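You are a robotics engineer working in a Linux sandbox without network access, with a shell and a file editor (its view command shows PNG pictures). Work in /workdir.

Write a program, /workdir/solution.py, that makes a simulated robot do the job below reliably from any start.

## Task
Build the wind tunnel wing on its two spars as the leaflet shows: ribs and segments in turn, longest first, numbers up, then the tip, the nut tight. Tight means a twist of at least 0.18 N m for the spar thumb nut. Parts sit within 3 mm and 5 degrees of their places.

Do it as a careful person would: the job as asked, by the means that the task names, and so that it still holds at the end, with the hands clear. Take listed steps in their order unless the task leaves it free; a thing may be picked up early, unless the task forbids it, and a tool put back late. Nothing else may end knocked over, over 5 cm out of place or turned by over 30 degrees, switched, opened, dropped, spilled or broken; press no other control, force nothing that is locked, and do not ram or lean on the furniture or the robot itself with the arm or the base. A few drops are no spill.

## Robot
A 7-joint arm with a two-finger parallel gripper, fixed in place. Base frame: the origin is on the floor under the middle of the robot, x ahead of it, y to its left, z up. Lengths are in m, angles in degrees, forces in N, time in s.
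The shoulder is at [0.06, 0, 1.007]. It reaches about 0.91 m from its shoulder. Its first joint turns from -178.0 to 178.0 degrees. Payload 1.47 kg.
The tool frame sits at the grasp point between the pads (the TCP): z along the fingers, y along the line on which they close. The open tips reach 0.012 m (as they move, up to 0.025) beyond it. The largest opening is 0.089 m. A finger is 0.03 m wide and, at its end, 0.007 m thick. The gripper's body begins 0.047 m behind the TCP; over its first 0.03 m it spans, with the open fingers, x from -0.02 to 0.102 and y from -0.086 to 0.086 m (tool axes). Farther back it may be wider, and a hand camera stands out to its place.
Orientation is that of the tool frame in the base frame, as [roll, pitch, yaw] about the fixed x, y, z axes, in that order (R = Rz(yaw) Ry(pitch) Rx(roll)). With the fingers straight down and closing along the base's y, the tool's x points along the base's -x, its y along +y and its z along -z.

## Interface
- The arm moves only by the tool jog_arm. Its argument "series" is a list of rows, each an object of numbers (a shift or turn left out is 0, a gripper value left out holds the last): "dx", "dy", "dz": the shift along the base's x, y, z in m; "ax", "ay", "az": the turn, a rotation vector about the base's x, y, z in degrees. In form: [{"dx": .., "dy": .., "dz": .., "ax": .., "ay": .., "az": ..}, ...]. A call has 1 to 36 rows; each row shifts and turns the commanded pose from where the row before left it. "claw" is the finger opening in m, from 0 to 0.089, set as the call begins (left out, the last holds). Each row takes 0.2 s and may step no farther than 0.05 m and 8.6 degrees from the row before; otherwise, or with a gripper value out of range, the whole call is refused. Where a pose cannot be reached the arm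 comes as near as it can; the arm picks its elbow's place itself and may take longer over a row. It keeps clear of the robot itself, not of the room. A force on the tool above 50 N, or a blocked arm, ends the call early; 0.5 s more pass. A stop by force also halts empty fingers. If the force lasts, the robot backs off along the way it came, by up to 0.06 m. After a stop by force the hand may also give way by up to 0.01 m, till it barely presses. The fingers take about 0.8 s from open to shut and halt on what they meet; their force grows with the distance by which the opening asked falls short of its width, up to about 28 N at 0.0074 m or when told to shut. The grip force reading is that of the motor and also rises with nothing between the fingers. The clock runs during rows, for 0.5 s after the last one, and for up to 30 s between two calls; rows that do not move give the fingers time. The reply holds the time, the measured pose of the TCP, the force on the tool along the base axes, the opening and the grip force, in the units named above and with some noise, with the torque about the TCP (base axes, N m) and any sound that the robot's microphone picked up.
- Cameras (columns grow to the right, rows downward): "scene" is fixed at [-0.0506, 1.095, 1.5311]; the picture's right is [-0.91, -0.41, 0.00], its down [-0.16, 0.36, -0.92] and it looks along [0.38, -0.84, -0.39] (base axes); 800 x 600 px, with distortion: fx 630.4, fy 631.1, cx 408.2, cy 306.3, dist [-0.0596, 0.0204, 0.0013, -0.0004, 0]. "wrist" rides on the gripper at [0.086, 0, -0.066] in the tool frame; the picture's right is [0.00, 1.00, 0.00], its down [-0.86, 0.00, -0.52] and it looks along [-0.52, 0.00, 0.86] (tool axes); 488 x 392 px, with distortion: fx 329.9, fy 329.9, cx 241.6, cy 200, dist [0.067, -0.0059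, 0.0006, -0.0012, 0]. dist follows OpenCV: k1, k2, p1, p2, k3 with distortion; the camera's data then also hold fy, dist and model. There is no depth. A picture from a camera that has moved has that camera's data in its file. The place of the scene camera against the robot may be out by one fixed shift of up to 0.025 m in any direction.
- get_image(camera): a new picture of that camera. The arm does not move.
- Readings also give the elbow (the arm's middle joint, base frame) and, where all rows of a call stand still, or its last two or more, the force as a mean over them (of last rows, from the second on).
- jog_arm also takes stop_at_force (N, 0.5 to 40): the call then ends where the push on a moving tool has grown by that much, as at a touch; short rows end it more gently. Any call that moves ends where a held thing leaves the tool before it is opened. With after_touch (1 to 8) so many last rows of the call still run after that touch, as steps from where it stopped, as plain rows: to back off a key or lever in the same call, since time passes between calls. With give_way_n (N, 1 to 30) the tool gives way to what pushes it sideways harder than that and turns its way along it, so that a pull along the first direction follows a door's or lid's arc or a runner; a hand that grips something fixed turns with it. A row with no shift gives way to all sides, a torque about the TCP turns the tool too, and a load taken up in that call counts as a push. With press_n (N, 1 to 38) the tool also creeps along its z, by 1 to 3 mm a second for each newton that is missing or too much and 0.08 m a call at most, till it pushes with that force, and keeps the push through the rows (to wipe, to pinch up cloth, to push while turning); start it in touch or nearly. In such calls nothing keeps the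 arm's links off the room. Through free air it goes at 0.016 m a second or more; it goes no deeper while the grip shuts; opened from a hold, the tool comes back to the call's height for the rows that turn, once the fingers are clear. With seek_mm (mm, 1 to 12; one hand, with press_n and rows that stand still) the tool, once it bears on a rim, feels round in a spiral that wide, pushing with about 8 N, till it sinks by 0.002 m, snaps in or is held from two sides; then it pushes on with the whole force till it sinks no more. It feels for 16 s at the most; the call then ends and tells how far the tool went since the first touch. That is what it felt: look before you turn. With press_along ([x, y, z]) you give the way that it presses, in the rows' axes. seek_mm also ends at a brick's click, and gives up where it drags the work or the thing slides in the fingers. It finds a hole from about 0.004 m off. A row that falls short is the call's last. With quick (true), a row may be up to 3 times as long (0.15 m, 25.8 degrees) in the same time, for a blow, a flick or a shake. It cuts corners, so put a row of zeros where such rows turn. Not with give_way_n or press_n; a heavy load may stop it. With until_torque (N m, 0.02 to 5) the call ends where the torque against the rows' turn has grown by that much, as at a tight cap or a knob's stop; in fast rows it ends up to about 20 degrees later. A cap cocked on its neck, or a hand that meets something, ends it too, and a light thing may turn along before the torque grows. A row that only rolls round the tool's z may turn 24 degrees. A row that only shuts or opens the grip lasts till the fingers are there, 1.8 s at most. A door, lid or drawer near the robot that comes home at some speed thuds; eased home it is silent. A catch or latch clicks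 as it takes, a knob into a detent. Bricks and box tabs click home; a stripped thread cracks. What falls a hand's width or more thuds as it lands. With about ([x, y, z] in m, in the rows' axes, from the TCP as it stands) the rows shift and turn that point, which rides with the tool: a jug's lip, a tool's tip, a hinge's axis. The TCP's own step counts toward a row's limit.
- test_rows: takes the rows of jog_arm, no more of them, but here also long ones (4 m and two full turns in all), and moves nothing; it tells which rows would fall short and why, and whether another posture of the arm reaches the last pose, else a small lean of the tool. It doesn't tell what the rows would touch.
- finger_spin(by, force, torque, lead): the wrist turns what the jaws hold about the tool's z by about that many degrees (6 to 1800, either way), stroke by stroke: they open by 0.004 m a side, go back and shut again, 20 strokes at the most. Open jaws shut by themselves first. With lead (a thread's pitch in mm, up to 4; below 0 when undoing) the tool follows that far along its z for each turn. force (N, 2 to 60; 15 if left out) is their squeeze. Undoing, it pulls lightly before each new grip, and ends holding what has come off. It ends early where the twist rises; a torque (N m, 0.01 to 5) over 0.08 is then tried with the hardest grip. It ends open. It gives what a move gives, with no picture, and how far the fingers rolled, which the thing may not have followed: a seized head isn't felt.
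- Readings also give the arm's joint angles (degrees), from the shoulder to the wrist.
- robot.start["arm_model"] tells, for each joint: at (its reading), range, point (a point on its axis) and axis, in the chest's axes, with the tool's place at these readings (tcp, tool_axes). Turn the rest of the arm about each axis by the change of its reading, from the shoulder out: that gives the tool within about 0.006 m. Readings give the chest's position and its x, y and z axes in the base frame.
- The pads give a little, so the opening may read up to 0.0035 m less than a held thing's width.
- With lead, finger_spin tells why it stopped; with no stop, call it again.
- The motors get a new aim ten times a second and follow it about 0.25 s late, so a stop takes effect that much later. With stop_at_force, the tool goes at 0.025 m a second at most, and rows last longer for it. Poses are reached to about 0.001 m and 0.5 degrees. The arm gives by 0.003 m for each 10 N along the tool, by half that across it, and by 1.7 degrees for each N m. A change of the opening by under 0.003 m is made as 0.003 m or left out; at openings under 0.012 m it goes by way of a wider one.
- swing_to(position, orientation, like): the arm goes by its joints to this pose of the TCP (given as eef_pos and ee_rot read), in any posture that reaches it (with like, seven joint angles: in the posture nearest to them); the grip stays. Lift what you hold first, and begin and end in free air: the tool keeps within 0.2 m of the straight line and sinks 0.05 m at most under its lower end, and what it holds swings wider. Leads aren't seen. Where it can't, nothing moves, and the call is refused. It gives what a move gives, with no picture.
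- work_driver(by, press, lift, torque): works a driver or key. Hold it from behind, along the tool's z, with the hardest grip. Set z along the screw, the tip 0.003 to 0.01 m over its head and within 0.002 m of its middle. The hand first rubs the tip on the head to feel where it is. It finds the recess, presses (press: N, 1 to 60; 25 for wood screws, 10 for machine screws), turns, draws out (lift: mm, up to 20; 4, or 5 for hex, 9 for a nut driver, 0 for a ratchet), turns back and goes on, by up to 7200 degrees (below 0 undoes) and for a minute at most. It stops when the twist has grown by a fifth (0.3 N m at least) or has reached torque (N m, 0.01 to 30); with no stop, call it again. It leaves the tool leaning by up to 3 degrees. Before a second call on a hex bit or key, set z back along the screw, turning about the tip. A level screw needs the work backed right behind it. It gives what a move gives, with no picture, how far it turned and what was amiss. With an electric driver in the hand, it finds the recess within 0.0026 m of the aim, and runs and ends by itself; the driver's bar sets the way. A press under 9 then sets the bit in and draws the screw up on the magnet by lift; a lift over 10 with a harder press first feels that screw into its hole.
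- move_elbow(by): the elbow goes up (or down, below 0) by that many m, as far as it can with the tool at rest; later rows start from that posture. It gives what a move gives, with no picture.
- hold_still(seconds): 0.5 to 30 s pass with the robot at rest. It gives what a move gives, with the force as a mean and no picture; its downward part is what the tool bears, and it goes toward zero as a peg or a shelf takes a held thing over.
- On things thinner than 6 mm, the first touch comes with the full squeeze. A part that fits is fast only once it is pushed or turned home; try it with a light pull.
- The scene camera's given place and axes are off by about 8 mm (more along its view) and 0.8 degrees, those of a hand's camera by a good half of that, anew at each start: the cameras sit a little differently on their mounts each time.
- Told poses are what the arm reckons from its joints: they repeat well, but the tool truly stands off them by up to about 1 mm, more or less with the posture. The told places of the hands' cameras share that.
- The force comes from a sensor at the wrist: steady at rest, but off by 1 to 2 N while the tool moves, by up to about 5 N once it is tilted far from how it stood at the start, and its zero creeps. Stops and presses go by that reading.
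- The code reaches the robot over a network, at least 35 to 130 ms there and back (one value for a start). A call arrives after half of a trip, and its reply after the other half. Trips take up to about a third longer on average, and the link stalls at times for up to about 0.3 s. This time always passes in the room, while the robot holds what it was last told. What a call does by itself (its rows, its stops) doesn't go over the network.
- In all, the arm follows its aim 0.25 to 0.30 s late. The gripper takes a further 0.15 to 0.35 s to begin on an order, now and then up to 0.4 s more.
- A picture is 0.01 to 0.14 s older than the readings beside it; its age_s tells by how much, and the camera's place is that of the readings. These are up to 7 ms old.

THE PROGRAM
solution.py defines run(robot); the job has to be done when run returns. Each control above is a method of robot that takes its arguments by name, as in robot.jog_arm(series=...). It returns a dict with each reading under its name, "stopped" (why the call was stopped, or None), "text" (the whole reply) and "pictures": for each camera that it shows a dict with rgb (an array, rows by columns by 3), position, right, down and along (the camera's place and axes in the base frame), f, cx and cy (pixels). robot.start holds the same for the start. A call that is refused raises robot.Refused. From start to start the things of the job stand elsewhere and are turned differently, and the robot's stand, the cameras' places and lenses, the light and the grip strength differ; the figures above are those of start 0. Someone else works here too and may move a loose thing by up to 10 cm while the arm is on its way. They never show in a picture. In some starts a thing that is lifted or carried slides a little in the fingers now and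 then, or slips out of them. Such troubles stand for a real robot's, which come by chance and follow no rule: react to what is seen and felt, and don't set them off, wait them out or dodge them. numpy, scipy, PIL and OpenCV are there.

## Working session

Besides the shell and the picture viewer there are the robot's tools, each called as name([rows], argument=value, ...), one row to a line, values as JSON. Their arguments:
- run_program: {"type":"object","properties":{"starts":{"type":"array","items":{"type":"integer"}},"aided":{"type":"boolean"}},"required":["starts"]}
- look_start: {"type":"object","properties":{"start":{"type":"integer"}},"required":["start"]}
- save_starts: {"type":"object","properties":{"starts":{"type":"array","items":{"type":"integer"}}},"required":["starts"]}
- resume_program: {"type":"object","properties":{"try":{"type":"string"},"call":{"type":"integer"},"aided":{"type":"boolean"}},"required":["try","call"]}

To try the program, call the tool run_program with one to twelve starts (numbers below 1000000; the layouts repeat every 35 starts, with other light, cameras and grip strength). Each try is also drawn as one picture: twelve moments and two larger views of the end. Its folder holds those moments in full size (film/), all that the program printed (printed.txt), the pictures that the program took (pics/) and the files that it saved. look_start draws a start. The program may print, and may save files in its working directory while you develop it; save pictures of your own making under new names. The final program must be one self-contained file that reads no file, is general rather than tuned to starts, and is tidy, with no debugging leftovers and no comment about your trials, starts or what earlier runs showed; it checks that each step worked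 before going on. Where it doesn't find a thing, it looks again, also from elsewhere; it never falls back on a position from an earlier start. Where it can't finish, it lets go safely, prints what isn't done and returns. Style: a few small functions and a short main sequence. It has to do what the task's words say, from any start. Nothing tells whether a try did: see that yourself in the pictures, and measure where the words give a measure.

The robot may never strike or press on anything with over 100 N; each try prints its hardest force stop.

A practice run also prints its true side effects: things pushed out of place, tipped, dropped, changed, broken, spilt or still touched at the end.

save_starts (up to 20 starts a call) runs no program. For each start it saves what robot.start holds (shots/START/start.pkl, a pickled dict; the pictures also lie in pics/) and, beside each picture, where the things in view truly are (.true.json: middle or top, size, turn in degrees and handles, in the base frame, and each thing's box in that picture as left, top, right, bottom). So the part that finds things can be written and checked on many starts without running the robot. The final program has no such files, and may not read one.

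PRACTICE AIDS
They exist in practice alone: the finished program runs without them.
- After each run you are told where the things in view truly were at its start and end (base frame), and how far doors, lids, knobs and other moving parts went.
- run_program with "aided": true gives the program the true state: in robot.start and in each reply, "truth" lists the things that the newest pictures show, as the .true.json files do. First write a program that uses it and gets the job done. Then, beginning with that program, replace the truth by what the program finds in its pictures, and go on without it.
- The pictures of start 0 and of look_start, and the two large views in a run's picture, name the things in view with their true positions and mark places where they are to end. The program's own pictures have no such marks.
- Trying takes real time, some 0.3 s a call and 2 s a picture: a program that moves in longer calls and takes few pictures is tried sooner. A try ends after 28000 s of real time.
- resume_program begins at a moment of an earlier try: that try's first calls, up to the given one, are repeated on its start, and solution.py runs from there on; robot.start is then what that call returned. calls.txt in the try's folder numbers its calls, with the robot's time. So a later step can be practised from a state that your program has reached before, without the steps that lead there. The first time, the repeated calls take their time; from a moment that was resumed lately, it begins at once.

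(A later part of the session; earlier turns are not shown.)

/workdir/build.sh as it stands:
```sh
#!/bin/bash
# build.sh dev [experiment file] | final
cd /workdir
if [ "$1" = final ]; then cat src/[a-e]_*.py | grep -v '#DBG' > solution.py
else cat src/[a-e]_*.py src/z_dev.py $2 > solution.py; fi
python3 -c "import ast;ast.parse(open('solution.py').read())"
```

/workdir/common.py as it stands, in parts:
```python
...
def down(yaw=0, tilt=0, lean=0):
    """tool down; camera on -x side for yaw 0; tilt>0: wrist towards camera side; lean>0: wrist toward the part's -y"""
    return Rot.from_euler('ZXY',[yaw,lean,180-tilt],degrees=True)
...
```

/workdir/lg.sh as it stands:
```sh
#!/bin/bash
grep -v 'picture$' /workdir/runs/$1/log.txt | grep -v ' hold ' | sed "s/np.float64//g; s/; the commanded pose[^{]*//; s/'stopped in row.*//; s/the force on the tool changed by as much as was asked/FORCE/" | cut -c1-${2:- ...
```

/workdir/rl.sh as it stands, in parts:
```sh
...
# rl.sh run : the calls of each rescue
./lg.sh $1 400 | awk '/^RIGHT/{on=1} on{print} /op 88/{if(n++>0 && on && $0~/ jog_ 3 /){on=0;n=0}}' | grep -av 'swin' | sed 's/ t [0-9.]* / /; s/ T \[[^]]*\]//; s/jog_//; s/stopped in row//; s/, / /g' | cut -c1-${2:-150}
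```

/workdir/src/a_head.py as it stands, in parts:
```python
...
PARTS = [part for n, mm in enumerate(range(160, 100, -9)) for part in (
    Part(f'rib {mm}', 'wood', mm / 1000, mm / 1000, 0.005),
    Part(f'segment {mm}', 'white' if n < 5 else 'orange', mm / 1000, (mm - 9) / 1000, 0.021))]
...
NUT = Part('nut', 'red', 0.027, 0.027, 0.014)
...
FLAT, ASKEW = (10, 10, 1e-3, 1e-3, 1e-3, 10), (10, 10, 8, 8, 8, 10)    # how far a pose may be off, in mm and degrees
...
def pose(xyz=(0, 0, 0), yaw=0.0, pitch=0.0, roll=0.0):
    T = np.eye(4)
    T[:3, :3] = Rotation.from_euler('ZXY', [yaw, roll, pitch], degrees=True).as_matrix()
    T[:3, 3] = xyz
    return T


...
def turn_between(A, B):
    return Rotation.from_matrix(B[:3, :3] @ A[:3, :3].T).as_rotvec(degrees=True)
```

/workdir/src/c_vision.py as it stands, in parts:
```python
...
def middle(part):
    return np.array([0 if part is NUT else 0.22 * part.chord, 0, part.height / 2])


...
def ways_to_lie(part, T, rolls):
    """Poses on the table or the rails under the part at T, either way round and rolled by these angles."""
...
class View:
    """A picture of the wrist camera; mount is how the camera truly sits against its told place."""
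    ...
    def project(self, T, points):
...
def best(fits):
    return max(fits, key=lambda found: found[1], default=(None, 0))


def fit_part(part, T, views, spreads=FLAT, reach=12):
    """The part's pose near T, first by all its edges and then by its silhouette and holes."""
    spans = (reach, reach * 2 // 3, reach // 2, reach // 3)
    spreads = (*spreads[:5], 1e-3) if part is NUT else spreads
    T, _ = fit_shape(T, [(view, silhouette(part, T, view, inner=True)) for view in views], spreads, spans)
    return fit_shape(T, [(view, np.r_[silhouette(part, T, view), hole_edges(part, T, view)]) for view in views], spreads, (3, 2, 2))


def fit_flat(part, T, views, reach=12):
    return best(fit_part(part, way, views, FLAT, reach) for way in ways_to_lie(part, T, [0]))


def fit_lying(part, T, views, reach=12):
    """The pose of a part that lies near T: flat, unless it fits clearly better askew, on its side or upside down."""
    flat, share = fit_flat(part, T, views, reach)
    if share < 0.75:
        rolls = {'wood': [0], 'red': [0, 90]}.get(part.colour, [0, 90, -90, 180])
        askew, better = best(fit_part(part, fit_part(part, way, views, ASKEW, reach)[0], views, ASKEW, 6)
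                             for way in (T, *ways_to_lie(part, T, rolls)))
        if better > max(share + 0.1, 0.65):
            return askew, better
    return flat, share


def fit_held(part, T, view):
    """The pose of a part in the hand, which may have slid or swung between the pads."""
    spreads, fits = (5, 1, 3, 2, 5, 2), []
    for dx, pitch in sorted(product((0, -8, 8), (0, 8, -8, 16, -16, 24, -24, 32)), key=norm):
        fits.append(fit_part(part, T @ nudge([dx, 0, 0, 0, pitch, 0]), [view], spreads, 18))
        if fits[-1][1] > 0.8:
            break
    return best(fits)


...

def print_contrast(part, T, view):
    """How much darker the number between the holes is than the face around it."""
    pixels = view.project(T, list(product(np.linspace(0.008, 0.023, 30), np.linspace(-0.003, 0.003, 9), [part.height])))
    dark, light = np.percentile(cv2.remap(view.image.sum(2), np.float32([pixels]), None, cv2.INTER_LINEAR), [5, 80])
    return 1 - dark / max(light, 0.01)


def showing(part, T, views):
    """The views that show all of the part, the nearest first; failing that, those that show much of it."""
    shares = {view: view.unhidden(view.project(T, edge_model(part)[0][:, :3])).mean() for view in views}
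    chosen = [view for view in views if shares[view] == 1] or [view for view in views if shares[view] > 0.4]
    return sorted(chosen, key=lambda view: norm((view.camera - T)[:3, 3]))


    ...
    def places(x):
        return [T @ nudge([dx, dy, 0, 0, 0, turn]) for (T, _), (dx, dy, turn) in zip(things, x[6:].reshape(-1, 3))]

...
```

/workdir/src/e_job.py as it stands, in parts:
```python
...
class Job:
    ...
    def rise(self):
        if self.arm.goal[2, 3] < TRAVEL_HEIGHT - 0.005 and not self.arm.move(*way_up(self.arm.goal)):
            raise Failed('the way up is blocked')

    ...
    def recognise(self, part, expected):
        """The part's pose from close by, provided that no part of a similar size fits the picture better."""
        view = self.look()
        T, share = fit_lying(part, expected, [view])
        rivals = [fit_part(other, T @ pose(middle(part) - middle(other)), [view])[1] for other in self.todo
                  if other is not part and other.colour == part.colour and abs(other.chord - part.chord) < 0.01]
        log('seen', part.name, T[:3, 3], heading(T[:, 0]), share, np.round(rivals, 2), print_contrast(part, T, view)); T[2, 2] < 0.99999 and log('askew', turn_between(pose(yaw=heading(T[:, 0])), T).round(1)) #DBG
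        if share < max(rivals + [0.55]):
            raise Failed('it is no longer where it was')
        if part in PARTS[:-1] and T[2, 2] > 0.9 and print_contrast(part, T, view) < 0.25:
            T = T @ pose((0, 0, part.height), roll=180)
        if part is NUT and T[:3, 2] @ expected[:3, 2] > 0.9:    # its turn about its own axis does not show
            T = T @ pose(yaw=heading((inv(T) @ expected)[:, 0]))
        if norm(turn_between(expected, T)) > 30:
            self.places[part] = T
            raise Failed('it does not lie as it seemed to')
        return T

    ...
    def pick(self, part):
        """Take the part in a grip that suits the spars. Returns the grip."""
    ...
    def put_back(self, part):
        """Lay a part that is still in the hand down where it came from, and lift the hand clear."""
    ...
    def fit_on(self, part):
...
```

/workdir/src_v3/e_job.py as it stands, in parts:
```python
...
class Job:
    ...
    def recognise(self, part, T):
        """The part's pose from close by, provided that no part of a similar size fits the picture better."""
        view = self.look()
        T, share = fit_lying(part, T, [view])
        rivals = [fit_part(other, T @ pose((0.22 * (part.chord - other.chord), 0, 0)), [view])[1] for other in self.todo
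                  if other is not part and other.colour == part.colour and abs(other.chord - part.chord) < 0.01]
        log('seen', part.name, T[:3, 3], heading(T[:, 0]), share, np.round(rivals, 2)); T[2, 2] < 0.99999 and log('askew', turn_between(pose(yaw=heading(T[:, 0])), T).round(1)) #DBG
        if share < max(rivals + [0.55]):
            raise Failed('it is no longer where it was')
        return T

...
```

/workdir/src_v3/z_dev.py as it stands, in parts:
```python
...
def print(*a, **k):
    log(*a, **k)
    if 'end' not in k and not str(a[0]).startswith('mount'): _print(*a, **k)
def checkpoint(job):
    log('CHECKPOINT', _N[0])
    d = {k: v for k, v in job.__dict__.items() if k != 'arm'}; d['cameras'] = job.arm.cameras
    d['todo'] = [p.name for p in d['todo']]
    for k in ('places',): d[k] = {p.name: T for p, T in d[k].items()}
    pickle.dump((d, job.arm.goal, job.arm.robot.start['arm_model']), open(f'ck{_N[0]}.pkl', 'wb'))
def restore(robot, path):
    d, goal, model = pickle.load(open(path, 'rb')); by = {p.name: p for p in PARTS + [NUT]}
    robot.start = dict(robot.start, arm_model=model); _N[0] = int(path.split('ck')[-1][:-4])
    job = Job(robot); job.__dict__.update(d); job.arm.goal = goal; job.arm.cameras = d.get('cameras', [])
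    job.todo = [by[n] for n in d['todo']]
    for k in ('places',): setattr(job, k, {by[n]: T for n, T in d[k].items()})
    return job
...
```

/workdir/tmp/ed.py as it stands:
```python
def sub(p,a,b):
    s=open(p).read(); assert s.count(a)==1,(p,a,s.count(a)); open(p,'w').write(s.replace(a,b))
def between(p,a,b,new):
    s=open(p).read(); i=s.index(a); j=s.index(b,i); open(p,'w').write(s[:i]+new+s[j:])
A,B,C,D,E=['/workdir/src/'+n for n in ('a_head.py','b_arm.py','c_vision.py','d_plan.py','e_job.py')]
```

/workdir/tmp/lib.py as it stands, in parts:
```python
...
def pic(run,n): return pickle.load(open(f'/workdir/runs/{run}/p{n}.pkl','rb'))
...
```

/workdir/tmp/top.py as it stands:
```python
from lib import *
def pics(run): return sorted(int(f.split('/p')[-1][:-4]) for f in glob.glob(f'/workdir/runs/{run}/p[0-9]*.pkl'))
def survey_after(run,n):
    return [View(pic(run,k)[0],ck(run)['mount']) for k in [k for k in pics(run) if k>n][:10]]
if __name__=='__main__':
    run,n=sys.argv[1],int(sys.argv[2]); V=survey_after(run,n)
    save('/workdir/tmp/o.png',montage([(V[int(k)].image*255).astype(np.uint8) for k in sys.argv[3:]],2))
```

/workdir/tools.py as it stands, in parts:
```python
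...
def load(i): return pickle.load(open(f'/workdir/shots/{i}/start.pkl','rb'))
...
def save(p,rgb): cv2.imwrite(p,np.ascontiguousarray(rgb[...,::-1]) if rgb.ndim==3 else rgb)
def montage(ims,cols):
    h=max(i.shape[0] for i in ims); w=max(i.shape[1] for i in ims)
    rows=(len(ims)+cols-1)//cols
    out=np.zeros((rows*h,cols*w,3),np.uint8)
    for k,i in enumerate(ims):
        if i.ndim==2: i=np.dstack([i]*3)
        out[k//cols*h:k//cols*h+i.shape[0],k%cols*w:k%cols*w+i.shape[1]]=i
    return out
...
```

```bash
cd /workdir && ./lg.sh 032_start215 400 | grep -av '^  [0-9]* \(swin\|jog_\)' | sed 's/^.*; \(GRIP\|staged\|  \)/\1/' | grep -av '^  ' | cut -c1-150; ./lg.sh 032_start215 300 | grep -a 'stopped\|out of\|heard' | sed 's/ F .* op/ op/' | cut -c1-170; grep -a -B1 '^seen' runs/032_start215/log.txt | grep -a picture | tr -d '\n'
```

```text
RIGHT [ 0.5608 -0.0767  0.7426] -0.0 26.65 [-52.  30.   0.] [0.6738 0.2186 0.7641] [ 0.25 -0.43 -0.87] -101
GRIP nut [ 26. -15.  -0.] -71
seen nut [ 0.5532 -0.0889  0.7376] 149.73 0.86 [] 0.72
askew [-76.3  45.4   0.8]
recover nut it does not lie as it seemed to

RIGHT [ 0.5532 -0.0889  0.7376] 0.02 26.68 [ 51. -30.   0.] [0.6777 0.2214 0.7607] [ 0.11 -0.62 -0.78] -80
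GRIP nut [-17.  10.  -0.] 112
seen nut [ 0.5613 -0.0761  0.7391] -30.29 0.84 [] 0.75
askew [ 77.6 -45.3  -0. ]
recover nut it does not lie as it seemed to

RIGHT [ 0.5613 -0.0761  0.7391] 0.0 26.65 [-52.  30.   0.] [0.6739 0.2186 0.7642] [ 0.25 -0.43 -0.87] -100
GRIP nut [ 26. -15.  -0.] -70
seen nut [ 0.5536 -0.0887  0.74  ] 149.51 0.81 [] 0.7
askew [-77.   45.5   0.1]
recover nut it does not lie as it seemed to

RIGHT [ 0.5585 -0.3428  0.73  ] 1.0 31.76 [ -7. 120.  -0.] [ 0.6614 -0.366   0.8031] [ 0.57  0.65 -0.5 ] 90
GRIP segment 151 [  3. -60.  -9.] -52
seen segment 151 [ 0.5584 -0.3422  0.73  ] 3.26 0.93 [0.73 0.62] 0.77
seen segment 151 [ 0.5586 -0.342   0.73  ] 3.28 0.86 [0.6  0.53] 0.85
staged segment 151 [ 0.631 -0.376  0.749] [-0.   -0.02 -1.  ]
CHECKPOINT 322

RIGHT [ 0.6311 -0.3756  0.7487] -1.0 31.76 [119.  16.  -0.] [ 0.6598 -0.3597  0.811 ] [ 0.68  0.53 -0.5 ] 112
GRIP segment 151 [-59.  -8.   0.] 48
seen segment 151 [ 0.6292 -0.3751  0.7529] -81.77 0.96 [0.65 0.56] 0.01
askew [-25.7 177.4   0.2]
seen segment 151 [ 0.6289 -0.3751  0.7523] -81.74 0.96 [0.61 0.54] 0.1
askew [  25.8 -178.     0. ]
GRIP segment 151 [-0. -0. -0.] 107
seen segment 151 [ 0.6355 -0.3836  0.73  ] 40.29 0.94 [0.51 0.31] 0.64
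seen segment 151 [ 0.636  -0.3833  0.73  ] 40.3 0.86 [0.5  0.15] 0.76
picked segment 151

RIGHT [0.503  0.3253 0.744 ] 1.0 33.62 [ -3. 120.   0.] [0.664  0.2344 0.8072] [ 0.45 -0.74 -0.5 ] -100
GRIP rib 160 [  1. -60.   0.] 34
seen rib 160 [0.5034 0.3256 0.744 ] 1.16 0.96 [0.6] 0.69
seen rib 160 [0.5035 0.3258 0.744 ] 1.18 0.92 [0.57] 0.69
staged rib 160 [0.647 0.263 0.73 ] [0.03 0.01 1.  ]
CHECKPOINT 443
GRIP rib 160 [-1.  2.  0.] -98
seen rib 160 [0.6464 0.2633 0.73  ] -58.85 0.97 [0.37] 0.54
seen rib 160 [0.6463 0.2632 0.73  ] -58.84 0.86 [0.19] 0.65
picked rib 160
  406 jog_ 9 t 815.6 [0.6639, 0.2347, 0.8057] op 33.3 24.0 q [44, 56, -8, 75, -56, 73, -53] stopped in row 9: FORCE{
  410 jog_ 7 t 821.5 [0.6417, 0.2719, 0.8336] op 43.2 0.1 q [47, 54, -7, 72, -54, 78, -55]  {'heard': 'thud'}
  252 picture  259 picture  266 picture  273 picture  276 picture  326 picture  329 picture  378 picture  381 picture  395 picture  398 picture  447 picture  450 picture
```

```bash
cd /workdir/tmp && python3 -c "
from top import *
save('/workdir/tmp/o.png',montage([pic('032_start215',k)[0]['rgb'] for k in (450,329,252)],3))"
```

```text
(no output)
```

View /workdir/tmp/o.png

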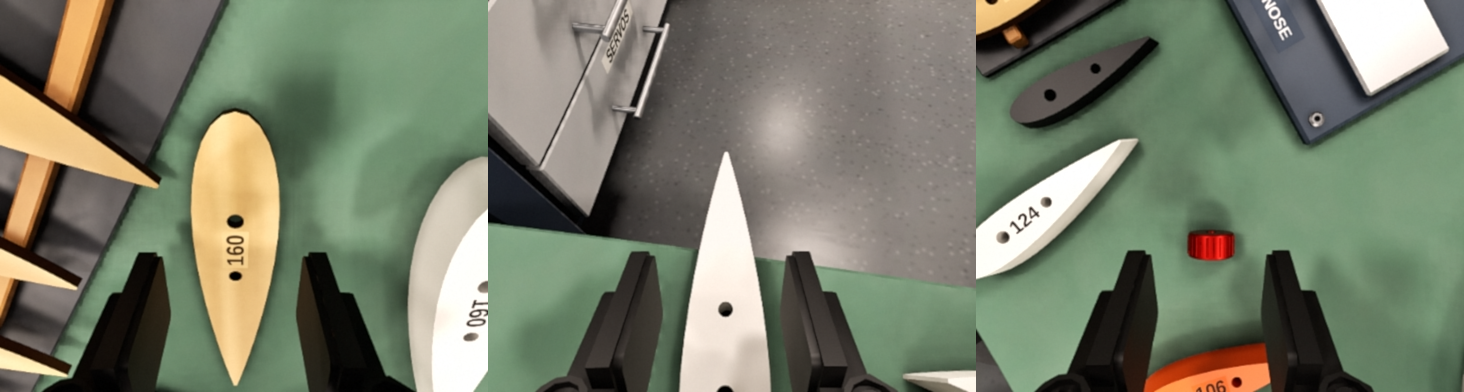

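```bash
cd /workdir/tmp && cat > e9.py <<'P'
from ed import *
between(C,'def print_contrast(','def showing(','')
between(E,"        if part in PARTS[:-1] and T[2, 2] > 0.9","        if norm(turn_between(expected, T)) > 30:","")
sub(E,", np.round(rivals, 2), print_contrast(part, T, view))",", np.round(rivals, 2))")
between(C,'def fit_lying(','def fit_held(','''def fit_lying(part, T, views, reach=12):
    """The pose of a part that lies near T: flat, unless it fits clearly better askew, on its side or upside down."""
    rolls = {'wood': [0], 'red': [0, 90]}.get(part.colour, [0, 90, -90, 180])    # ribs and nut are alike on both faces
    found = fit_flat(part, T, views, reach)
    for ways in [T], ways_to_lie(part, T, rolls):
        if found[1] < 0.75:
            other = best(fit_part(part, fit_part(part, way, views, ASKEW, reach)[0], views, ASKEW, 6) for way in ways)
            found = other if other[1] > max(found[1] + 0.1, 0.65) else found
    return found


''')
P
python3 e9.py && cat > m10.py <<'P'
from evalfind import *
c=ck('032_start215',322); p=BY['segment 151']; T=c['places'][p.name]
for n in 326,329:
    v=View(pic('032_start215',n)[0],c['close_mount']); U=next(ways_to_lie(p,T,[0]))
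    F,s=fit_lying(p,U,[v]); print(round(fit_flat(p,T,[v])[1],2), round(fit_part(p,fit_part(p,U,[v],ASKEW)[0],[v],ASKEW,6)[1],2), F[2,2].round(2), round(s,2))
V=[View(pic('032_start215',k)[0],c['mount']) for k in [k for k in pics('032_start215') if k<=322][-10:]]; S=showing(p,T,V)[:4]
print([ (q.name,round(fit_flat(q,T@pose(middle(p)-middle(q)),S,9)[1],2)) for q in PARTS[1:7:2]], round(fit_part(p,fit_part(p,U,S,ASKEW)[0],S,ASKEW,6)[1],2), round(fit_part(p,T,S,ASKEW)[1],2))
P
python3 m10.py; cd ..; cat > tmp/x_stage3.py <<'P'

def experiment(robot):
    global righting_turns
    job = restore(robot, '/workdir/runs/031_start215/ck248.pkl'); by = {p.name: p for p in PARTS + [NUT]}
    real = righting_turns
    def recover(part):
        for _ in range(3):
            try:
                job.pick(part); print('picked', part.name); job.put_back(part); return
            except Failed as e:
                print('recover', part.name, e); job.put_back(part)
    recover(NUT)
    checkpoint(job)
    for part in PARTS + [NUT]: job.fit_on(part)
    job.rise()
P
./build.sh dev tmp/x_stage3.py
```

```text
0.54 0.91 1.0 0.91
0.5 0.81 1.0 0.81
[('segment 160', np.float64(0.69)), ('segment 151', np.float64(0.68)), ('segment 142', np.float64(0.7))] 0.75 0.94
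```

resume_program(try="031_start215", call=248)

```text
start 215: the program ran to its end; ended at 2017 s after 833 calls; force stops 0; side effects: none; picture: runs/033_start215/film.png
truly, at the start (base frame, m): first wing rib middle [0.544, 0.329, 0.746], turned 1.0 degrees; first wing segment middle [0.53, -0.088, 0.74], turned -3.0 degrees; second wing rib middle [0.542, 0.447, 0.746], turned 1.0 degrees; second wing segment middle [0.595, -0.327, 0.741], turned 0.0 degrees; third wing rib middle [0.548, 0.152, 0.746], turned 1.0 degrees; third wing segment middle [0.685, -0.213, 0.74], turned 49.0 degrees; fourth wing rib middle [0.546, 0.27, 0.746], turned 1.0 degrees; fourth wing segment middle [0.489, -0.392, 0.74], turned 0.0 degrees; fifth wing rib middle [0.549, 0.093, 0.746], turned 1.0 degrees; fifth wing segment middle [0.488, -0.016, 0.74], turned 10.0 degrees; sixth wing rib middle [0.547, 0.211, 0.746], turned 1.0 degrees; sixth wing segment middle [0.517, -0.23, 0.74], turned 27.0 degrees; seventh wing rib middle [0.543, 0.388, 0.746], turned 1.0 degrees; seventh wing segment middle [0.525, -0.154, 0.74], turned -13.0 degrees; wing tip middle [0.541, 0.038, 0.736], turned 1.0 degrees; spar thumb nut middle [0.73, -0.093, 0.737], turned -165.0 degrees
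truly, at the end (base frame, m): first wing rib middle [0.701, 0.029, 0.75], turned -91.0 degrees; first wing segment middle [0.701, 0.029, 0.763], turned -91.0 degrees; second wing rib middle [0.701, 0.032, 0.776], turned -91.0 degrees; second wing segment middle [0.701, 0.032, 0.789], turned -91.0 degrees; third wing rib middle [0.7, 0.034, 0.802], turned -91.0 degrees; third wing segment middle [0.701, 0.033, 0.815], turned -90.0 degrees; fourth wing rib middle [0.701, 0.035, 0.828], turned -90.0 degrees; fourth wing segment middle [0.701, 0.036, 0.841], turned -90.0 degrees; fifth wing rib middle [0.701, 0.037, 0.854], turned -91.0 degrees; fifth wing segment middle [0.701, 0.038, 0.867], turned -90.0 degrees; sixth wing rib middle [0.701, 0.039, 0.88], turned -90.0 degrees; sixth wing segment middle [0.701, 0.039, 0.893], turned -90.0 degrees; seventh wing rib middle [0.701, 0.042, 0.906], turned -90.0 degrees; seventh wing segment middle [0.701, 0.042, 0.919], turned -90.0 degrees; wing tip middle [0.701, 0.043, 0.935], turned -90.0 degrees; spar thumb nut middle [0.701, 0.065, 0.948], turned 172.0 degrees
picked nut
```

```bash
cd /workdir/tmp && cat > e10.py <<'P'
from ed import *
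between(C,'def fit_lying(','def fit_held(','''def fit_lying(part, T, views, reach=12):
    """The pose of a part that lies near T: flat, unless it fits clearly better askew, on its side or upside down."""
    def refit(way):
        return fit_part(part, fit_part(part, way, views, ASKEW, reach)[0], views, ASKEW, 6)

    flat = fit_flat(part, T, views, reach)
    if flat[1] > 0.75:
        return flat
    rolls = {'wood': [0], 'red': [0, 90]}.get(part.colour, [0, 90, -90, 180])    # ribs and nut are alike on both faces
    askew, other = refit(T), best(map(refit, ways_to_lie(part, T, rolls)))
    found = other if other[1] > askew[1] + 0.06 else askew
    return found if found[1] > max(flat[1] + 0.1, 0.65) else flat


''')
sub(C,'''def showing(part, T, views):''','''def shows_number(part, T, view):
    """Whether there is dark print between the holes of the part's top face."""
    pixels = view.project(T, list(product(np.linspace(0.008, 0.023, 30), np.linspace(-0.003, 0.003, 9), [part.height])))
    dark, light = np.percentile(cv2.remap(view.image.sum(2), np.float32([pixels]), None, cv2.INTER_LINEAR), [5, 80])
    return dark < 0.8 * light


def showing(part, T, views):''')
sub(E,"        if norm(turn_between(expected, T)) > 30:","""        if part in PARTS[1::2] and T[2, 2] > 0.85 and not shows_number(part, T, view):
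            T = next(ways_to_lie(part, expected, [180]))
        if norm(turn_between(expected, T)) > 30:""")
P
python3 e10.py; cd ..; ./ev.sh 033_start215 '^nut' | cut -c1-500; grep -a '^  39[3-9]\|^  40[0-2]' runs/029_start215/log.txt | cut -c1-110; cat > tmp/x_beside.py <<'P'

def experiment(robot):
    job = restore(robot, '/workdir/runs/029_start215/ck377.pkl')
    job.close_mount = job.mount; job.mount = pickle.load(open('/workdir/runs/031_start215/ck51.pkl', 'rb'))[0]['mount']
    job.area = pickle.load(open('/workdir/runs/031_start215/ck51.pkl', 'rb'))[0]['area']
    job.arm.goal = job.arm.pose; job.places.pop(job.todo[0], None)
    for part in job.todo[:1]: job.fit_on(part)
    job.rise()
P
./build.sh dev tmp/x_beside.py
```

```text
nut [26 -15 -0] -71|s0.83|askew [79.1 -46.2 -0.1]|s0.76|askew [78 -45.5 -0.1] <survey>
nut 0|s0.78|s0.87|askew [0.4 -2.2 0]|picked nut|ck316
nut [0 -2 -0] 0|s0.78|s0.86|askew [0.4 -2.1 0]|held [-0.9 -0.2 -0.3] [-0.6 1.5 0] 0.82|y[-1.1 0.2]|thread at 946.6|ck806 0 2 2 3 1 2 2 3 2 2 0 3 1 2 1 3 0 3 0 0 0 1 1 2 1 0 1 !1029:19: torque grew by amount asked; commanded p 5 14s 13s 12s 6s 4s 3s 0s -5s -9s -11s -12s -17s -20s -24s -13s 5s 24s 17s|borne 0.25|seated -0.8 0.77 1.0 0.0|ck1080
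  393 picture
  394 jog_ 7 t 720.1 [0.6825, 0.0376, 1.0041] F [-1.2, -0.2, 0.6] T [-0.02, -0.2, -0.04] op 0.0 17.3 q [-22, 3
  395 jog_ 3 t 722.0 [0.6827, 0.0375, 1.0043] F [-1.1, 0.1, 0.3] T [-0.05, -0.18, -0.04] op 36.9 0.1 q [-22, 3
  396 hold 0 t 723.1 [0.6827, 0.0375, 1.0042] F [-0.9, 0.2, 0.2] T [-0.06, -0.16, -0.04] op 36.9 0.0 q [-22, 3
  397 jog_ 2 t 724.2 [0.6825, 0.0367, 1.0491] F [-0.9, 0.1, -0.2] T [-0.05, -0.14, -0.02] op 36.9 0.0 q [-18, 
  398 jog_ 3 t 726.3 [0.6825, 0.0373, 1.0499] F [-1.0, 0.2, 0.1] T [-0.06, -0.15, -0.03] op 88.9 0.1 q [-18, 3
  399 hold 0 t 727.4 [0.6825, 0.0373, 1.0499] F [-1.0, 0.2, 0.1] T [-0.07, -0.15, -0.03] op 88.9 0.1 q [-18, 3
  400 swin 0 t 729.4 [0.3904, 0.3199, 1.0998] F [-0.4, 0.5, 0.1] T [-0.09, -0.05, -0.03] op 88.9 0.2 q [36, -1
  401 hold 0 t 730.5 [0.3907, 0.3198, 1.1006] F [-0.4, 0.0, 0.3] T [-0.03, -0.08, -0.04] op 88.9 0.2 q [36, -1
  402 picture
```

resume_program(try="029_start215", call=397)

```text
start 215: the program ran to its end; ended at 995 s after 150 calls; force stops 0; side effects: none; picture: runs/034_start215/film.png
truly, at the start (base frame, m): first wing rib middle [0.544, 0.329, 0.746], turned 1.0 degrees; first wing segment middle [0.53, -0.088, 0.74], turned -3.0 degrees; second wing rib middle [0.542, 0.447, 0.746], turned 1.0 degrees; second wing segment middle [0.595, -0.327, 0.741], turned 0.0 degrees; third wing rib middle [0.548, 0.152, 0.746], turned 1.0 degrees; third wing segment middle [0.685, -0.213, 0.74], turned 49.0 degrees; fourth wing rib middle [0.546, 0.27, 0.746], turned 1.0 degrees; fourth wing segment middle [0.489, -0.392, 0.74], turned 0.0 degrees; fifth wing rib middle [0.549, 0.093, 0.746], turned 1.0 degrees; fifth wing segment middle [0.488, -0.016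, 0.74], turned 10.0 degrees; sixth wing rib middle [0.547, 0.211, 0.746], turned 1.0 degrees; sixth wing segment middle [0.517, -0.23, 0.74], turned 27.0 degrees; seventh wing rib middle [0.543, 0.388, 0.746], turned 1.0 degrees; seventh wing segment middle [0.525, -0.154, 0.74], turned -13.0 degrees; wing tip middle [0.541, 0.038, 0.736], turned 1.0 degrees; spar thumb nut middle [0.73, -0.093, 0.737], turned -165.0 degrees
truly, at the end (base frame, m): first wing rib middle [0.701, 0.03, 0.75], turned -90.0 degrees; first wing segment middle [0.701, 0.03, 0.763], turned -90.0 degrees; second wing rib middle [0.701, 0.032, 0.776], turned -90.0 degrees; second wing segment middle [0.702, 0.031, 0.789], turned -89.0 degrees; third wing rib middle [0.701, 0.033, 0.802], turned -89.0 degrees; third wing segment middle [0.701, 0.033, 0.815], turned -90.0 degrees; fourth wing rib middle [0.701, 0.035, 0.828], turned -90.0 degrees; fourth wing segment middle [0.701, 0.035, 0.841], turned -90.0 degrees; fifth wing rib middle [0.701, 0.038, 0.854], turned -90.0 degrees; fifth wing segment middle [0.701, 0.037, 0.866], turned -89.0 degrees; sixth wing rib middle [0.701, 0.039, 0.88], turned -90.0 degrees; sixth wing segment middle [0.701, 0.039, 0.892], turned -91.0 degrees; seventh wing rib middle [0.543, 0.388, 0.746], turned 1.0 degrees; seventh wing segment middle [0.525, -0.154, 0.74], turned -13.0 degrees; wing tip middle [0.541, 0.038, 0.736], turned 1.0 degrees; spar thumb nut middle [0.73, -0.093, 0.737], turned -165.0 degrees
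segment 115: the grip did not hold
segment 115: the grip did not hold
```

```bash
cd /workdir && ./lg.sh 034_start215 400 | grep -av 'swin\|\[0\];' | sed 's/ t [0-9.]* / /; s/ T \[[^]]*\]//; s/ q \[[^]]*\]//; s/jog_//; s/stopped in row//; s/, / /g' | cut -c1-130 | head -62
```

```text
  378  3 [0.6827 0.0375 1.0497] F [-1.0 0.2 0.1] op 88.9 0.0  
RIGHT [0.6623 0.016  0.7402] 1.0 12.37 [ 0.  1. -0.] [ 0.5647 -0.2703  0.7599] [ 0.15 -0.08 -0.98] 3
GRIP segment 115 [10. -0. -0.] -94
  411  9 [0.6613 -0.0592 0.8505] F [-0.5 0.0 0.4] op 22.4 0.0  
seen segment 115 [0.6618 0.017  0.744 ] -91.15 0.77 [0.37]
  414  2 [0.6601 -0.0583 0.8033] F [-0.6 0.1 0.4] op 22.4 0.1  
seen segment 115 [0.6621 0.0171 0.7408] -91.14 0.98 [0.47]
askew [ 0.2 -1.5 -0. ]
  417  9 [0.6607 -0.0587 0.7724] F [-1.4 0.1 3.1] op 22.1 0.0  
  418  3 [0.6606 -0.0587 0.771] F [-0.7 0.1 1.9] op 11.2 24.2  
  420  5 [0.6598 -0.0587 0.8309] F [-0.7 0.0 0.2] op 0.0 18.7  4: the held thing left the tool{
segment 115: the grip did not hold
  421  3 [0.6598 -0.0588 0.8311] F [-0.6 0.0 0.3] op 36.9 0.1  
  423  12 [0.6595 -0.0588 1.0501] F [-0.7 0.1 0.2] op 36.9 0.0  
  424  3 [0.6596 -0.0588 1.0506] F [-0.6 0.2 0.4] op 88.9 0.2  
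  457  9 [0.6546 -0.0271 0.8548] F [-0.3 -0.2 0.1] op 35.6 0.1  
seen segment 115 [0.6626 0.0217 0.7406] -91.85 0.9 [0.36]
  460  2 [0.6545 -0.0264 0.8054] F [-0.4 -0.2 0.1] op 35.6 0.0  
seen segment 115 [0.6628 0.0217 0.7408] -91.9 0.93 [0.39]
askew [-0.3 -0.   0. ]
  463  8 [0.6552 -0.027 0.7758] F [-0.2 0.2 0.0] op 35.6 0.0  
  464  3 [0.6554 -0.027 0.7762] F [0.1 0.1 0.6] op 18.7 23.7  
segment 115: the grip did not hold
  466  3 [0.6551 -0.027 0.776] F [-0.4 0.2 0.0] op 36.9 0.0  
  468  12 [0.6547 -0.027 1.0501] F [0.0 -0.2 0.1] op 36.9 0.1  
  469  3 [0.655 -0.027 1.0501] F [-0.2 0.0 -0.1] op 88.9 0.2  
  502  9 [0.6548 -0.0276 0.8549] F [-0.3 -0.3 0.3] op 35.1 0.1  
seen segment 115 [0.6616 0.0219 0.7407] -90.89 0.95 [0.37]
askew [-0.3 -0.4  0. ]
  505  2 [0.6532 -0.0259 0.8057] F [-0.5 -0.1 0.0] op 35.1 0.1  
seen segment 115 [0.6617 0.0221 0.7407] -90.88 0.94 [0.4]
  508  8 [0.6545 -0.0259 0.7757] F [-0.4 -0.4 0.4] op 35.1 0.1  
  509  3 [0.6543 -0.0261 0.7755] F [-0.4 -0.4 0.3] op 19.5 23.4  
  511  5 [0.6541 -0.0261 0.8555] F [-0.3 -0.2 -0.1] op 19.5 24.5  
  512  12 [0.5887 -0.0901 1.0119] F [-0.3 -0.5 0.1] op 19.5 23.7  
held segment 115 [-0.6 -2.6  0. ] [1.2 0.2 1.9] 0.79
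  515  8 [0.6971 0.0159 1.0122] F [-0.3 -0.3 0.1] op 19.5 23.7  
  516  4 [0.697 0.0162 0.9928] F [-0.6 -0.3 0.1] op 19.5 23.8  
  518  8 [0.6967 0.0161 0.981] F [-0.5 -0.2 0.0] op 19.5 23.8  
hole 946.2 [0.1 0.2] [-0.   0.3]
  520  10 [0.6966 0.0157 0.9654] F [-0.4 -0.4 0.2] op 19.2 23.8  
hole 930.8 [0.1 0.1] [-0.1 -0.1]
  522  3 [0.6967 0.0157 0.9658] F [-0.4 -0.3 0.3] op 37.7 0.1  
  524  3 [0.6966 0.0159 1.0117] F [-0.4 -0.2 -0.1] op 37.7 0.1  
release 931 947 0.25
seated segment 115 0.3 0.83 0.95 0.0
CHECKPOINT 526
  527  2 [0.6966 0.0157 1.05] F [-0.5 -0.5 -0.2] op 37.7 0.1  
```

```bash
cd /workdir && ls && wc -l src/*.py && cat build.sh ev.sh lg.sh rl.sh && cat src/a_head.py src/b_arm.py
```

```text
build.sh
common.py
ev.sh
lg.sh
pics
rl.sh
runs
shots
solution.py
src
src_v1
src_v2
src_v3
start0
tmp
tools.py
vis.py
   91 src/a_head.py
  135 src/b_arm.py
  346 src/c_vision.py
  103 src/d_plan.py
  397 src/e_job.py
   42 src/z_dev.py
 1114 total
#!/bin/bash
# build.sh dev [experiment file] | final
cd /workdir
if [ "$1" = final ]; then cat src/[a-e]_*.py | grep -v '#DBG' > solution.py
else cat src/[a-e]_*.py src/z_dev.py $2 > solution.py; fi
python3 -c "import ast;ast.parse(open('solution.py').read())"
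#!/bin/bash
# ev.sh run [grep pattern] : one line per attempt
python3 - "$@" <<'P'
import sys,re
run=sys.argv[1]; out='';holes=0
for l in open(f'/workdir/runs/{run}/log.txt'):
    l=l.rstrip().replace('np.float64','')
    if l.startswith('stroke'):
        w=l.split(); out+=f' {round(100*float(w[2]))}'+'s'*(w[3]=='step'); continue
    if l.startswith('  ') or not l:
        m=re.search(r'q \[[^\]]*\] (.*\S.*)',l)
        if m and 'changed by as much' not in l:
            out+=f' !{l.split()[0]}:'+re.sub(r'stopped in row |the |; commanded.*','',m.group(1)).replace("{'heard': 'thud'}",'thud')[:44]
        continue
    if '; ' in l and 'mount' in l: l=l[l.index('mount'):]
    elif re.match(r'\S+( \d+)? [01]\.\d+ \[.*\]; ',l):
        rest=l.split('; ')[-1]; out+=' <survey>'
        if rest.startswith('  '): continue
        l=rest
    l=re.sub(r'\s+',' ',l).replace('[ ','[').replace(' ]',']').replace('. ',' ').replace('.]',']').replace('-0 ','0 ')
    if l.startswith('GRIP'): out+='\n'+l.replace('GRIP ','').replace('segment','seg').replace(' [0 0 0]','').replace(' [0 0 -0]',''); holes=0; continue
    l=re.sub(r'^(seen|held|seated) (rib \d+|segment \d+|tip|nut)',r'\1',l)
    if l.startswith('seen'): l='s'+l.split(']',1)[1].split(' ',2)[2].split(' [')[0]
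    if l.startswith('hole'): continue
    l=l.replace('yield ','y')
    out+='|'+l.replace('CHECKPOINT ','ck').replace('BLOCKED ','B').replace('release ','r')
for l in out.split('\n'):
    if len(sys.argv)<3 or re.search(sys.argv[2],l): print(l)
P
#!/bin/bash
grep -v 'picture$' /workdir/runs/$1/log.txt | grep -v ' hold ' | sed "s/np.float64//g; s/; the commanded pose[^{]*//; s/'stopped in row.*//; s/the force on the tool changed by as much as was asked/FORCE/" | cut -c1-${2:-200}
#!/bin/bash
# rl.sh run : the calls of each rescue
./lg.sh $1 400 | awk '/^RIGHT/{on=1} on{print} /op 88/{if(n++>0 && on && $0~/ jog_ 3 /){on=0;n=0}}' | grep -av 'swin' | sed 's/ t [0-9.]* / /; s/ T \[[^]]*\]//; s/jog_//; s/stopped in row//; s/, / /g' | cut -c1-${2:-150}
"""Build the wind tunnel wing: thread ribs, segments and the tip onto two spars, then tighten the thumb nut.

Poses are 4 x 4 matrices in the base frame. A part's own frame lies under its front hole, x towards the tail, z up.
"""
from collections import namedtuple
from functools import cached_property, lru_cache
from itertools import islice, product, takewhile

import cv2
import numpy as np
from numpy.linalg import inv, norm
from scipy.ndimage import gaussian_filter1d
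from scipy.optimize import least_squares
from scipy.spatial import KDTree
from scipy.spatial.transform import Rotation

Part = namedtuple('Part', 'name colour chord top_chord height')
PARTS = [part for n, mm in enumerate(range(160, 100, -9)) for part in (
    Part(f'rib {mm}', 'wood', mm / 1000, mm / 1000, 0.005),
    Part(f'segment {mm}', 'white' if n < 5 else 'orange', mm / 1000, (mm - 9) / 1000, 0.021))]
PARTS.append(Part('tip', 'black', 0.097, 0.091, 0.012))
NUT = Part('nut', 'red', 0.027, 0.027, 0.014)

TABLE, RAILS, SEAT, SHOULDER, SPAR_TOP = 0.730, 0.744, 0.748, 0.938, 0.955
SPAR_GAP = 0.030
TABLE_COLOUR = np.array([0.446, 0.6, 0.52])
SHOULDER_JOINT = np.array([0.06, 0, 1.007])
TRAVEL_HEIGHT, HOVER, LIFT = 1.05, SPAR_TOP + 0.022, 0.08
THREAD_PITCH, STROKE, TIGHT = 0.001, 45, 0.21
REACH_MARGIN = 0.006
OPEN = 0.089
ATTEMPTS = 8
FLAT, ASKEW = (10, 10, 1e-3, 1e-3, 1e-3, 10), (10, 10, 8, 8, 8, 10)    # how far a pose may be off, in mm and degrees


class Failed(Exception):
    """A step did not work."""


# ---------------------------------------------------------------- geometry

def pose(xyz=(0, 0, 0), yaw=0.0, pitch=0.0, roll=0.0):
    T = np.eye(4)
    T[:3, :3] = Rotation.from_euler('ZXY', [yaw, roll, pitch], degrees=True).as_matrix()
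    T[:3, 3] = xyz
    return T


def hand_pose(xyz, yaw, tilt=0.0, lean=0.0):
    """Fingers down, looking along yaw; the wrist is tilted to the camera's side and leant to the right."""
    return pose(xyz, yaw, 180 - tilt, lean)


def nudge(x):
    """The pose of a shift in mm and a rotation vector in degrees."""
    T = np.eye(4)
    T[:3, :3] = cv2.Rodrigues(np.radians(np.array(x[3:6], float)))[0]
    T[:3, 3] = np.asarray(x[:3]) / 1000
    return T


def shifted(T, x=0.0, y=0.0, z=0.0):
    T = T.copy()
    T[:3, 3] += x, y, z
    return T


def apply(T, points):
    return np.asarray(points) @ T[:3, :3].T + T[:3, 3]


def unit(v):
    return v / np.maximum(norm(v, axis=-1, keepdims=True), 1e-12)


def lifted_to(T, z):
    return shifted(T, z=z - T[2, 3])


def turned(T, rotation):
    """T turned on the spot by a rotation vector in the base frame."""
    return shifted(nudge([0, 0, 0, *rotation]) @ shifted(T, *-T[:3, 3]), *T[:3, 3])


def heading(v):
    return np.degrees(np.arctan2(v[1], v[0]))


def turn_between(A, B):
    return Rotation.from_matrix(B[:3, :3] @ A[:3, :3].T).as_rotvec(degrees=True)


# ---------------------------------------------------------------- the arm

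def camera_pose(picture):
    return np.r_[np.transpose([picture[key] for key in ('right', 'down', 'along', 'position')]), [[0, 0, 0, 1]]]


def bearing(T):
    return heading(T[:3, 3] - SHOULDER_JOINT)


def wrist_roll(T):
    """About where the last joint stands with the tool at T."""
    return (bearing(T) - heading(T[:, 0]) + 180) % 360 - 180


def reach_left(T):
    """How much farther the arm could stretch with the tool at T."""
    v = T[:3, 3] - SHOULDER_JOINT
    axial = v @ T[:3, 2]
    return 0.6487 - np.hypot(np.sqrt(v @ v - axial ** 2) - 0.076, 0.247 - axial)


def within_reach(T):
    inwards = -0.004 * unit((T[:3, 3] - SHOULDER_JOINT)[:2])
    while reach_left(T) < REACH_MARGIN:
        T = shifted(T, *inwards)
    return T


def way_up(T):
    """Poses from T up to the travel height, as straight as the reach allows."""
    heights = np.linspace(T[2, 3] + LIFT, TRAVEL_HEIGHT, 5) if T[2, 3] + LIFT < TRAVEL_HEIGHT else [TRAVEL_HEIGHT]
    return [within_reach(lifted_to(T, z)) for z in heights]


class Arm:
    def __init__(self, robot):
        self.robot = robot
        self.reply = robot.start
        self.goal = self.pose
        self.owed = np.zeros(6)    # what the rounding of the rows has left over
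        self.cameras = []          # the camera's told place in the tool frame, from each picture

    @property
    def pose(self):
        T = pose(self.reply['eef_pos'])
        T[:3, :3] = Rotation.from_euler('xyz', self.reply['ee_rot'], degrees=True).as_matrix()
        return T

    def forward(self, angles):
        model = self.robot.start['arm_model']
        T = pose(model['tcp'])
        T[:3, :3] = np.transpose(model['tool_axes'])
        for axis, point, angle in list(zip(model['axis'], model['point'], angles - model['at']))[::-1]:
            T = shifted(nudge([0, 0, 0, *np.multiply(axis, angle)]) @ shifted(T, *np.negative(point)), *point)
        return shifted(T, *self.robot.start['chest position'])

    def posture(self, T):
        """Joint angles for T with the elbow up and every joint clear of its limits."""
        def misses(angles):
            reached = self.forward(angles)
            return np.r_[1000 * (reached - T)[:3, 3], 5 * turn_between(T, reached), 0.01 * angles[2]]

        low, high = np.transpose(self.robot.start['arm_model']['range'])
        guess = [bearing(T), 30, 0, 80, 0, 70, np.clip(wrist_roll(T), -160, 160)]
        return least_squares(misses, guess, bounds=(low + 4, high - 4)).x

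    def swing(self, T):
        """Take the empty hand to T, by the joints if possible; both ends have to be high over the table."""
        try:
            self.reply = self.robot.swing_to(
                position=T[:3, 3].tolist(), like=self.posture(T).tolist(),
                orientation=Rotation.from_matrix(T[:3, :3]).as_euler('xyz', degrees=True).tolist())
        except self.robot.Refused:
            return self.move(*self.crossing(self.goal, T))
        return self.arrived(T)

    def jog(self, steps, **options):
        wanted = self.owed + np.cumsum(steps, 0)
        rounded = np.c_[wanted[:, :3].round(4), wanted[:, 3:].round(2)]
        self.owed = (wanted - rounded)[-1]
        rows = [dict(zip(('dx', 'dy', 'dz', 'ax', 'ay', 'az'), row)) for row in np.diff(rounded, axis=0, prepend=0).tolist()]
        self.reply = self.robot.jog_arm(series=rows, **options)

    def arrived(self, T):
        """Whether the move to T was completed. Keeps track of the commanded pose either way."""
        stopped = self.reply['stopped'] or ''
        there = not stopped and not any('out of reach' in key for key in self.reply)
        if "on the row's line" in stopped:
            shift = (T - self.goal)[:3, 3]
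            done = (self.pose - self.goal)[:3, 3] @ shift / max(shift @ shift, 1e-8)
            self.goal = turned(shifted(self.goal, *done * shift), np.clip(done, 0, 1) * turn_between(self.goal, T))
        else:
            self.goal = T if there else self.pose
        return there

    def move(self, *path, step=0.025, **options):
        """Go straight from pose to pose. False if the arm stopped on the way or fell short."""
        steps = []
        for A, B in zip((self.goal, *path), path):
            shift, turn = (B - A)[:3, 3], turn_between(A, B)
            n = int(max(norm(shift) / step, norm(turn) / 8)) + 1
            steps += [np.r_[shift, turn] / n] * n
        for first in range(0, len(steps), 36):
            self.jog(steps[first:first + 36], **options)
            if not self.arrived(path[-1]):
                return False
        return True

    def crossing(self, start, end):
        """Poses from start to end that keep the load level and turn the way that the last joint can go."""
        roll = wrist_roll(start)
        roll += 360 * round((self.reply['joint angles'][6] - roll) / 360)
        turn = bearing(end) - bearing(start) - wrist_roll(end) + roll
        rest = turn_between(turned(start, [0, 0, turn]), end)
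        shift = (end - start)[:3, 3]
        n = int(max(abs(turn) / 7.5, norm(shift) / 0.02)) + 1
        return [within_reach(turned(turned(shifted(start, *s * shift), [0, 0, s * turn]), s * rest))
                for s in np.arange(1, n + 1) / n]

    def claw(self, opening):
        self.jog([np.zeros(6)] * 3, claw=opening)
        self.rest()

    def rest(self):
        """Let the arm settle. Returns the force on the tool and the twist about the vertical."""
        self.reply = self.robot.hold_still(seconds=0.5)
        return np.array(self.reply['contact_force']), self.reply['wrist_torque'][2]

    def picture(self):
        self.rest()
        picture = self.robot.get_image(camera='wrist')['pictures']['wrist']
        self.cameras.append(inv(self.pose) @ camera_pose(picture))
        return picture
```

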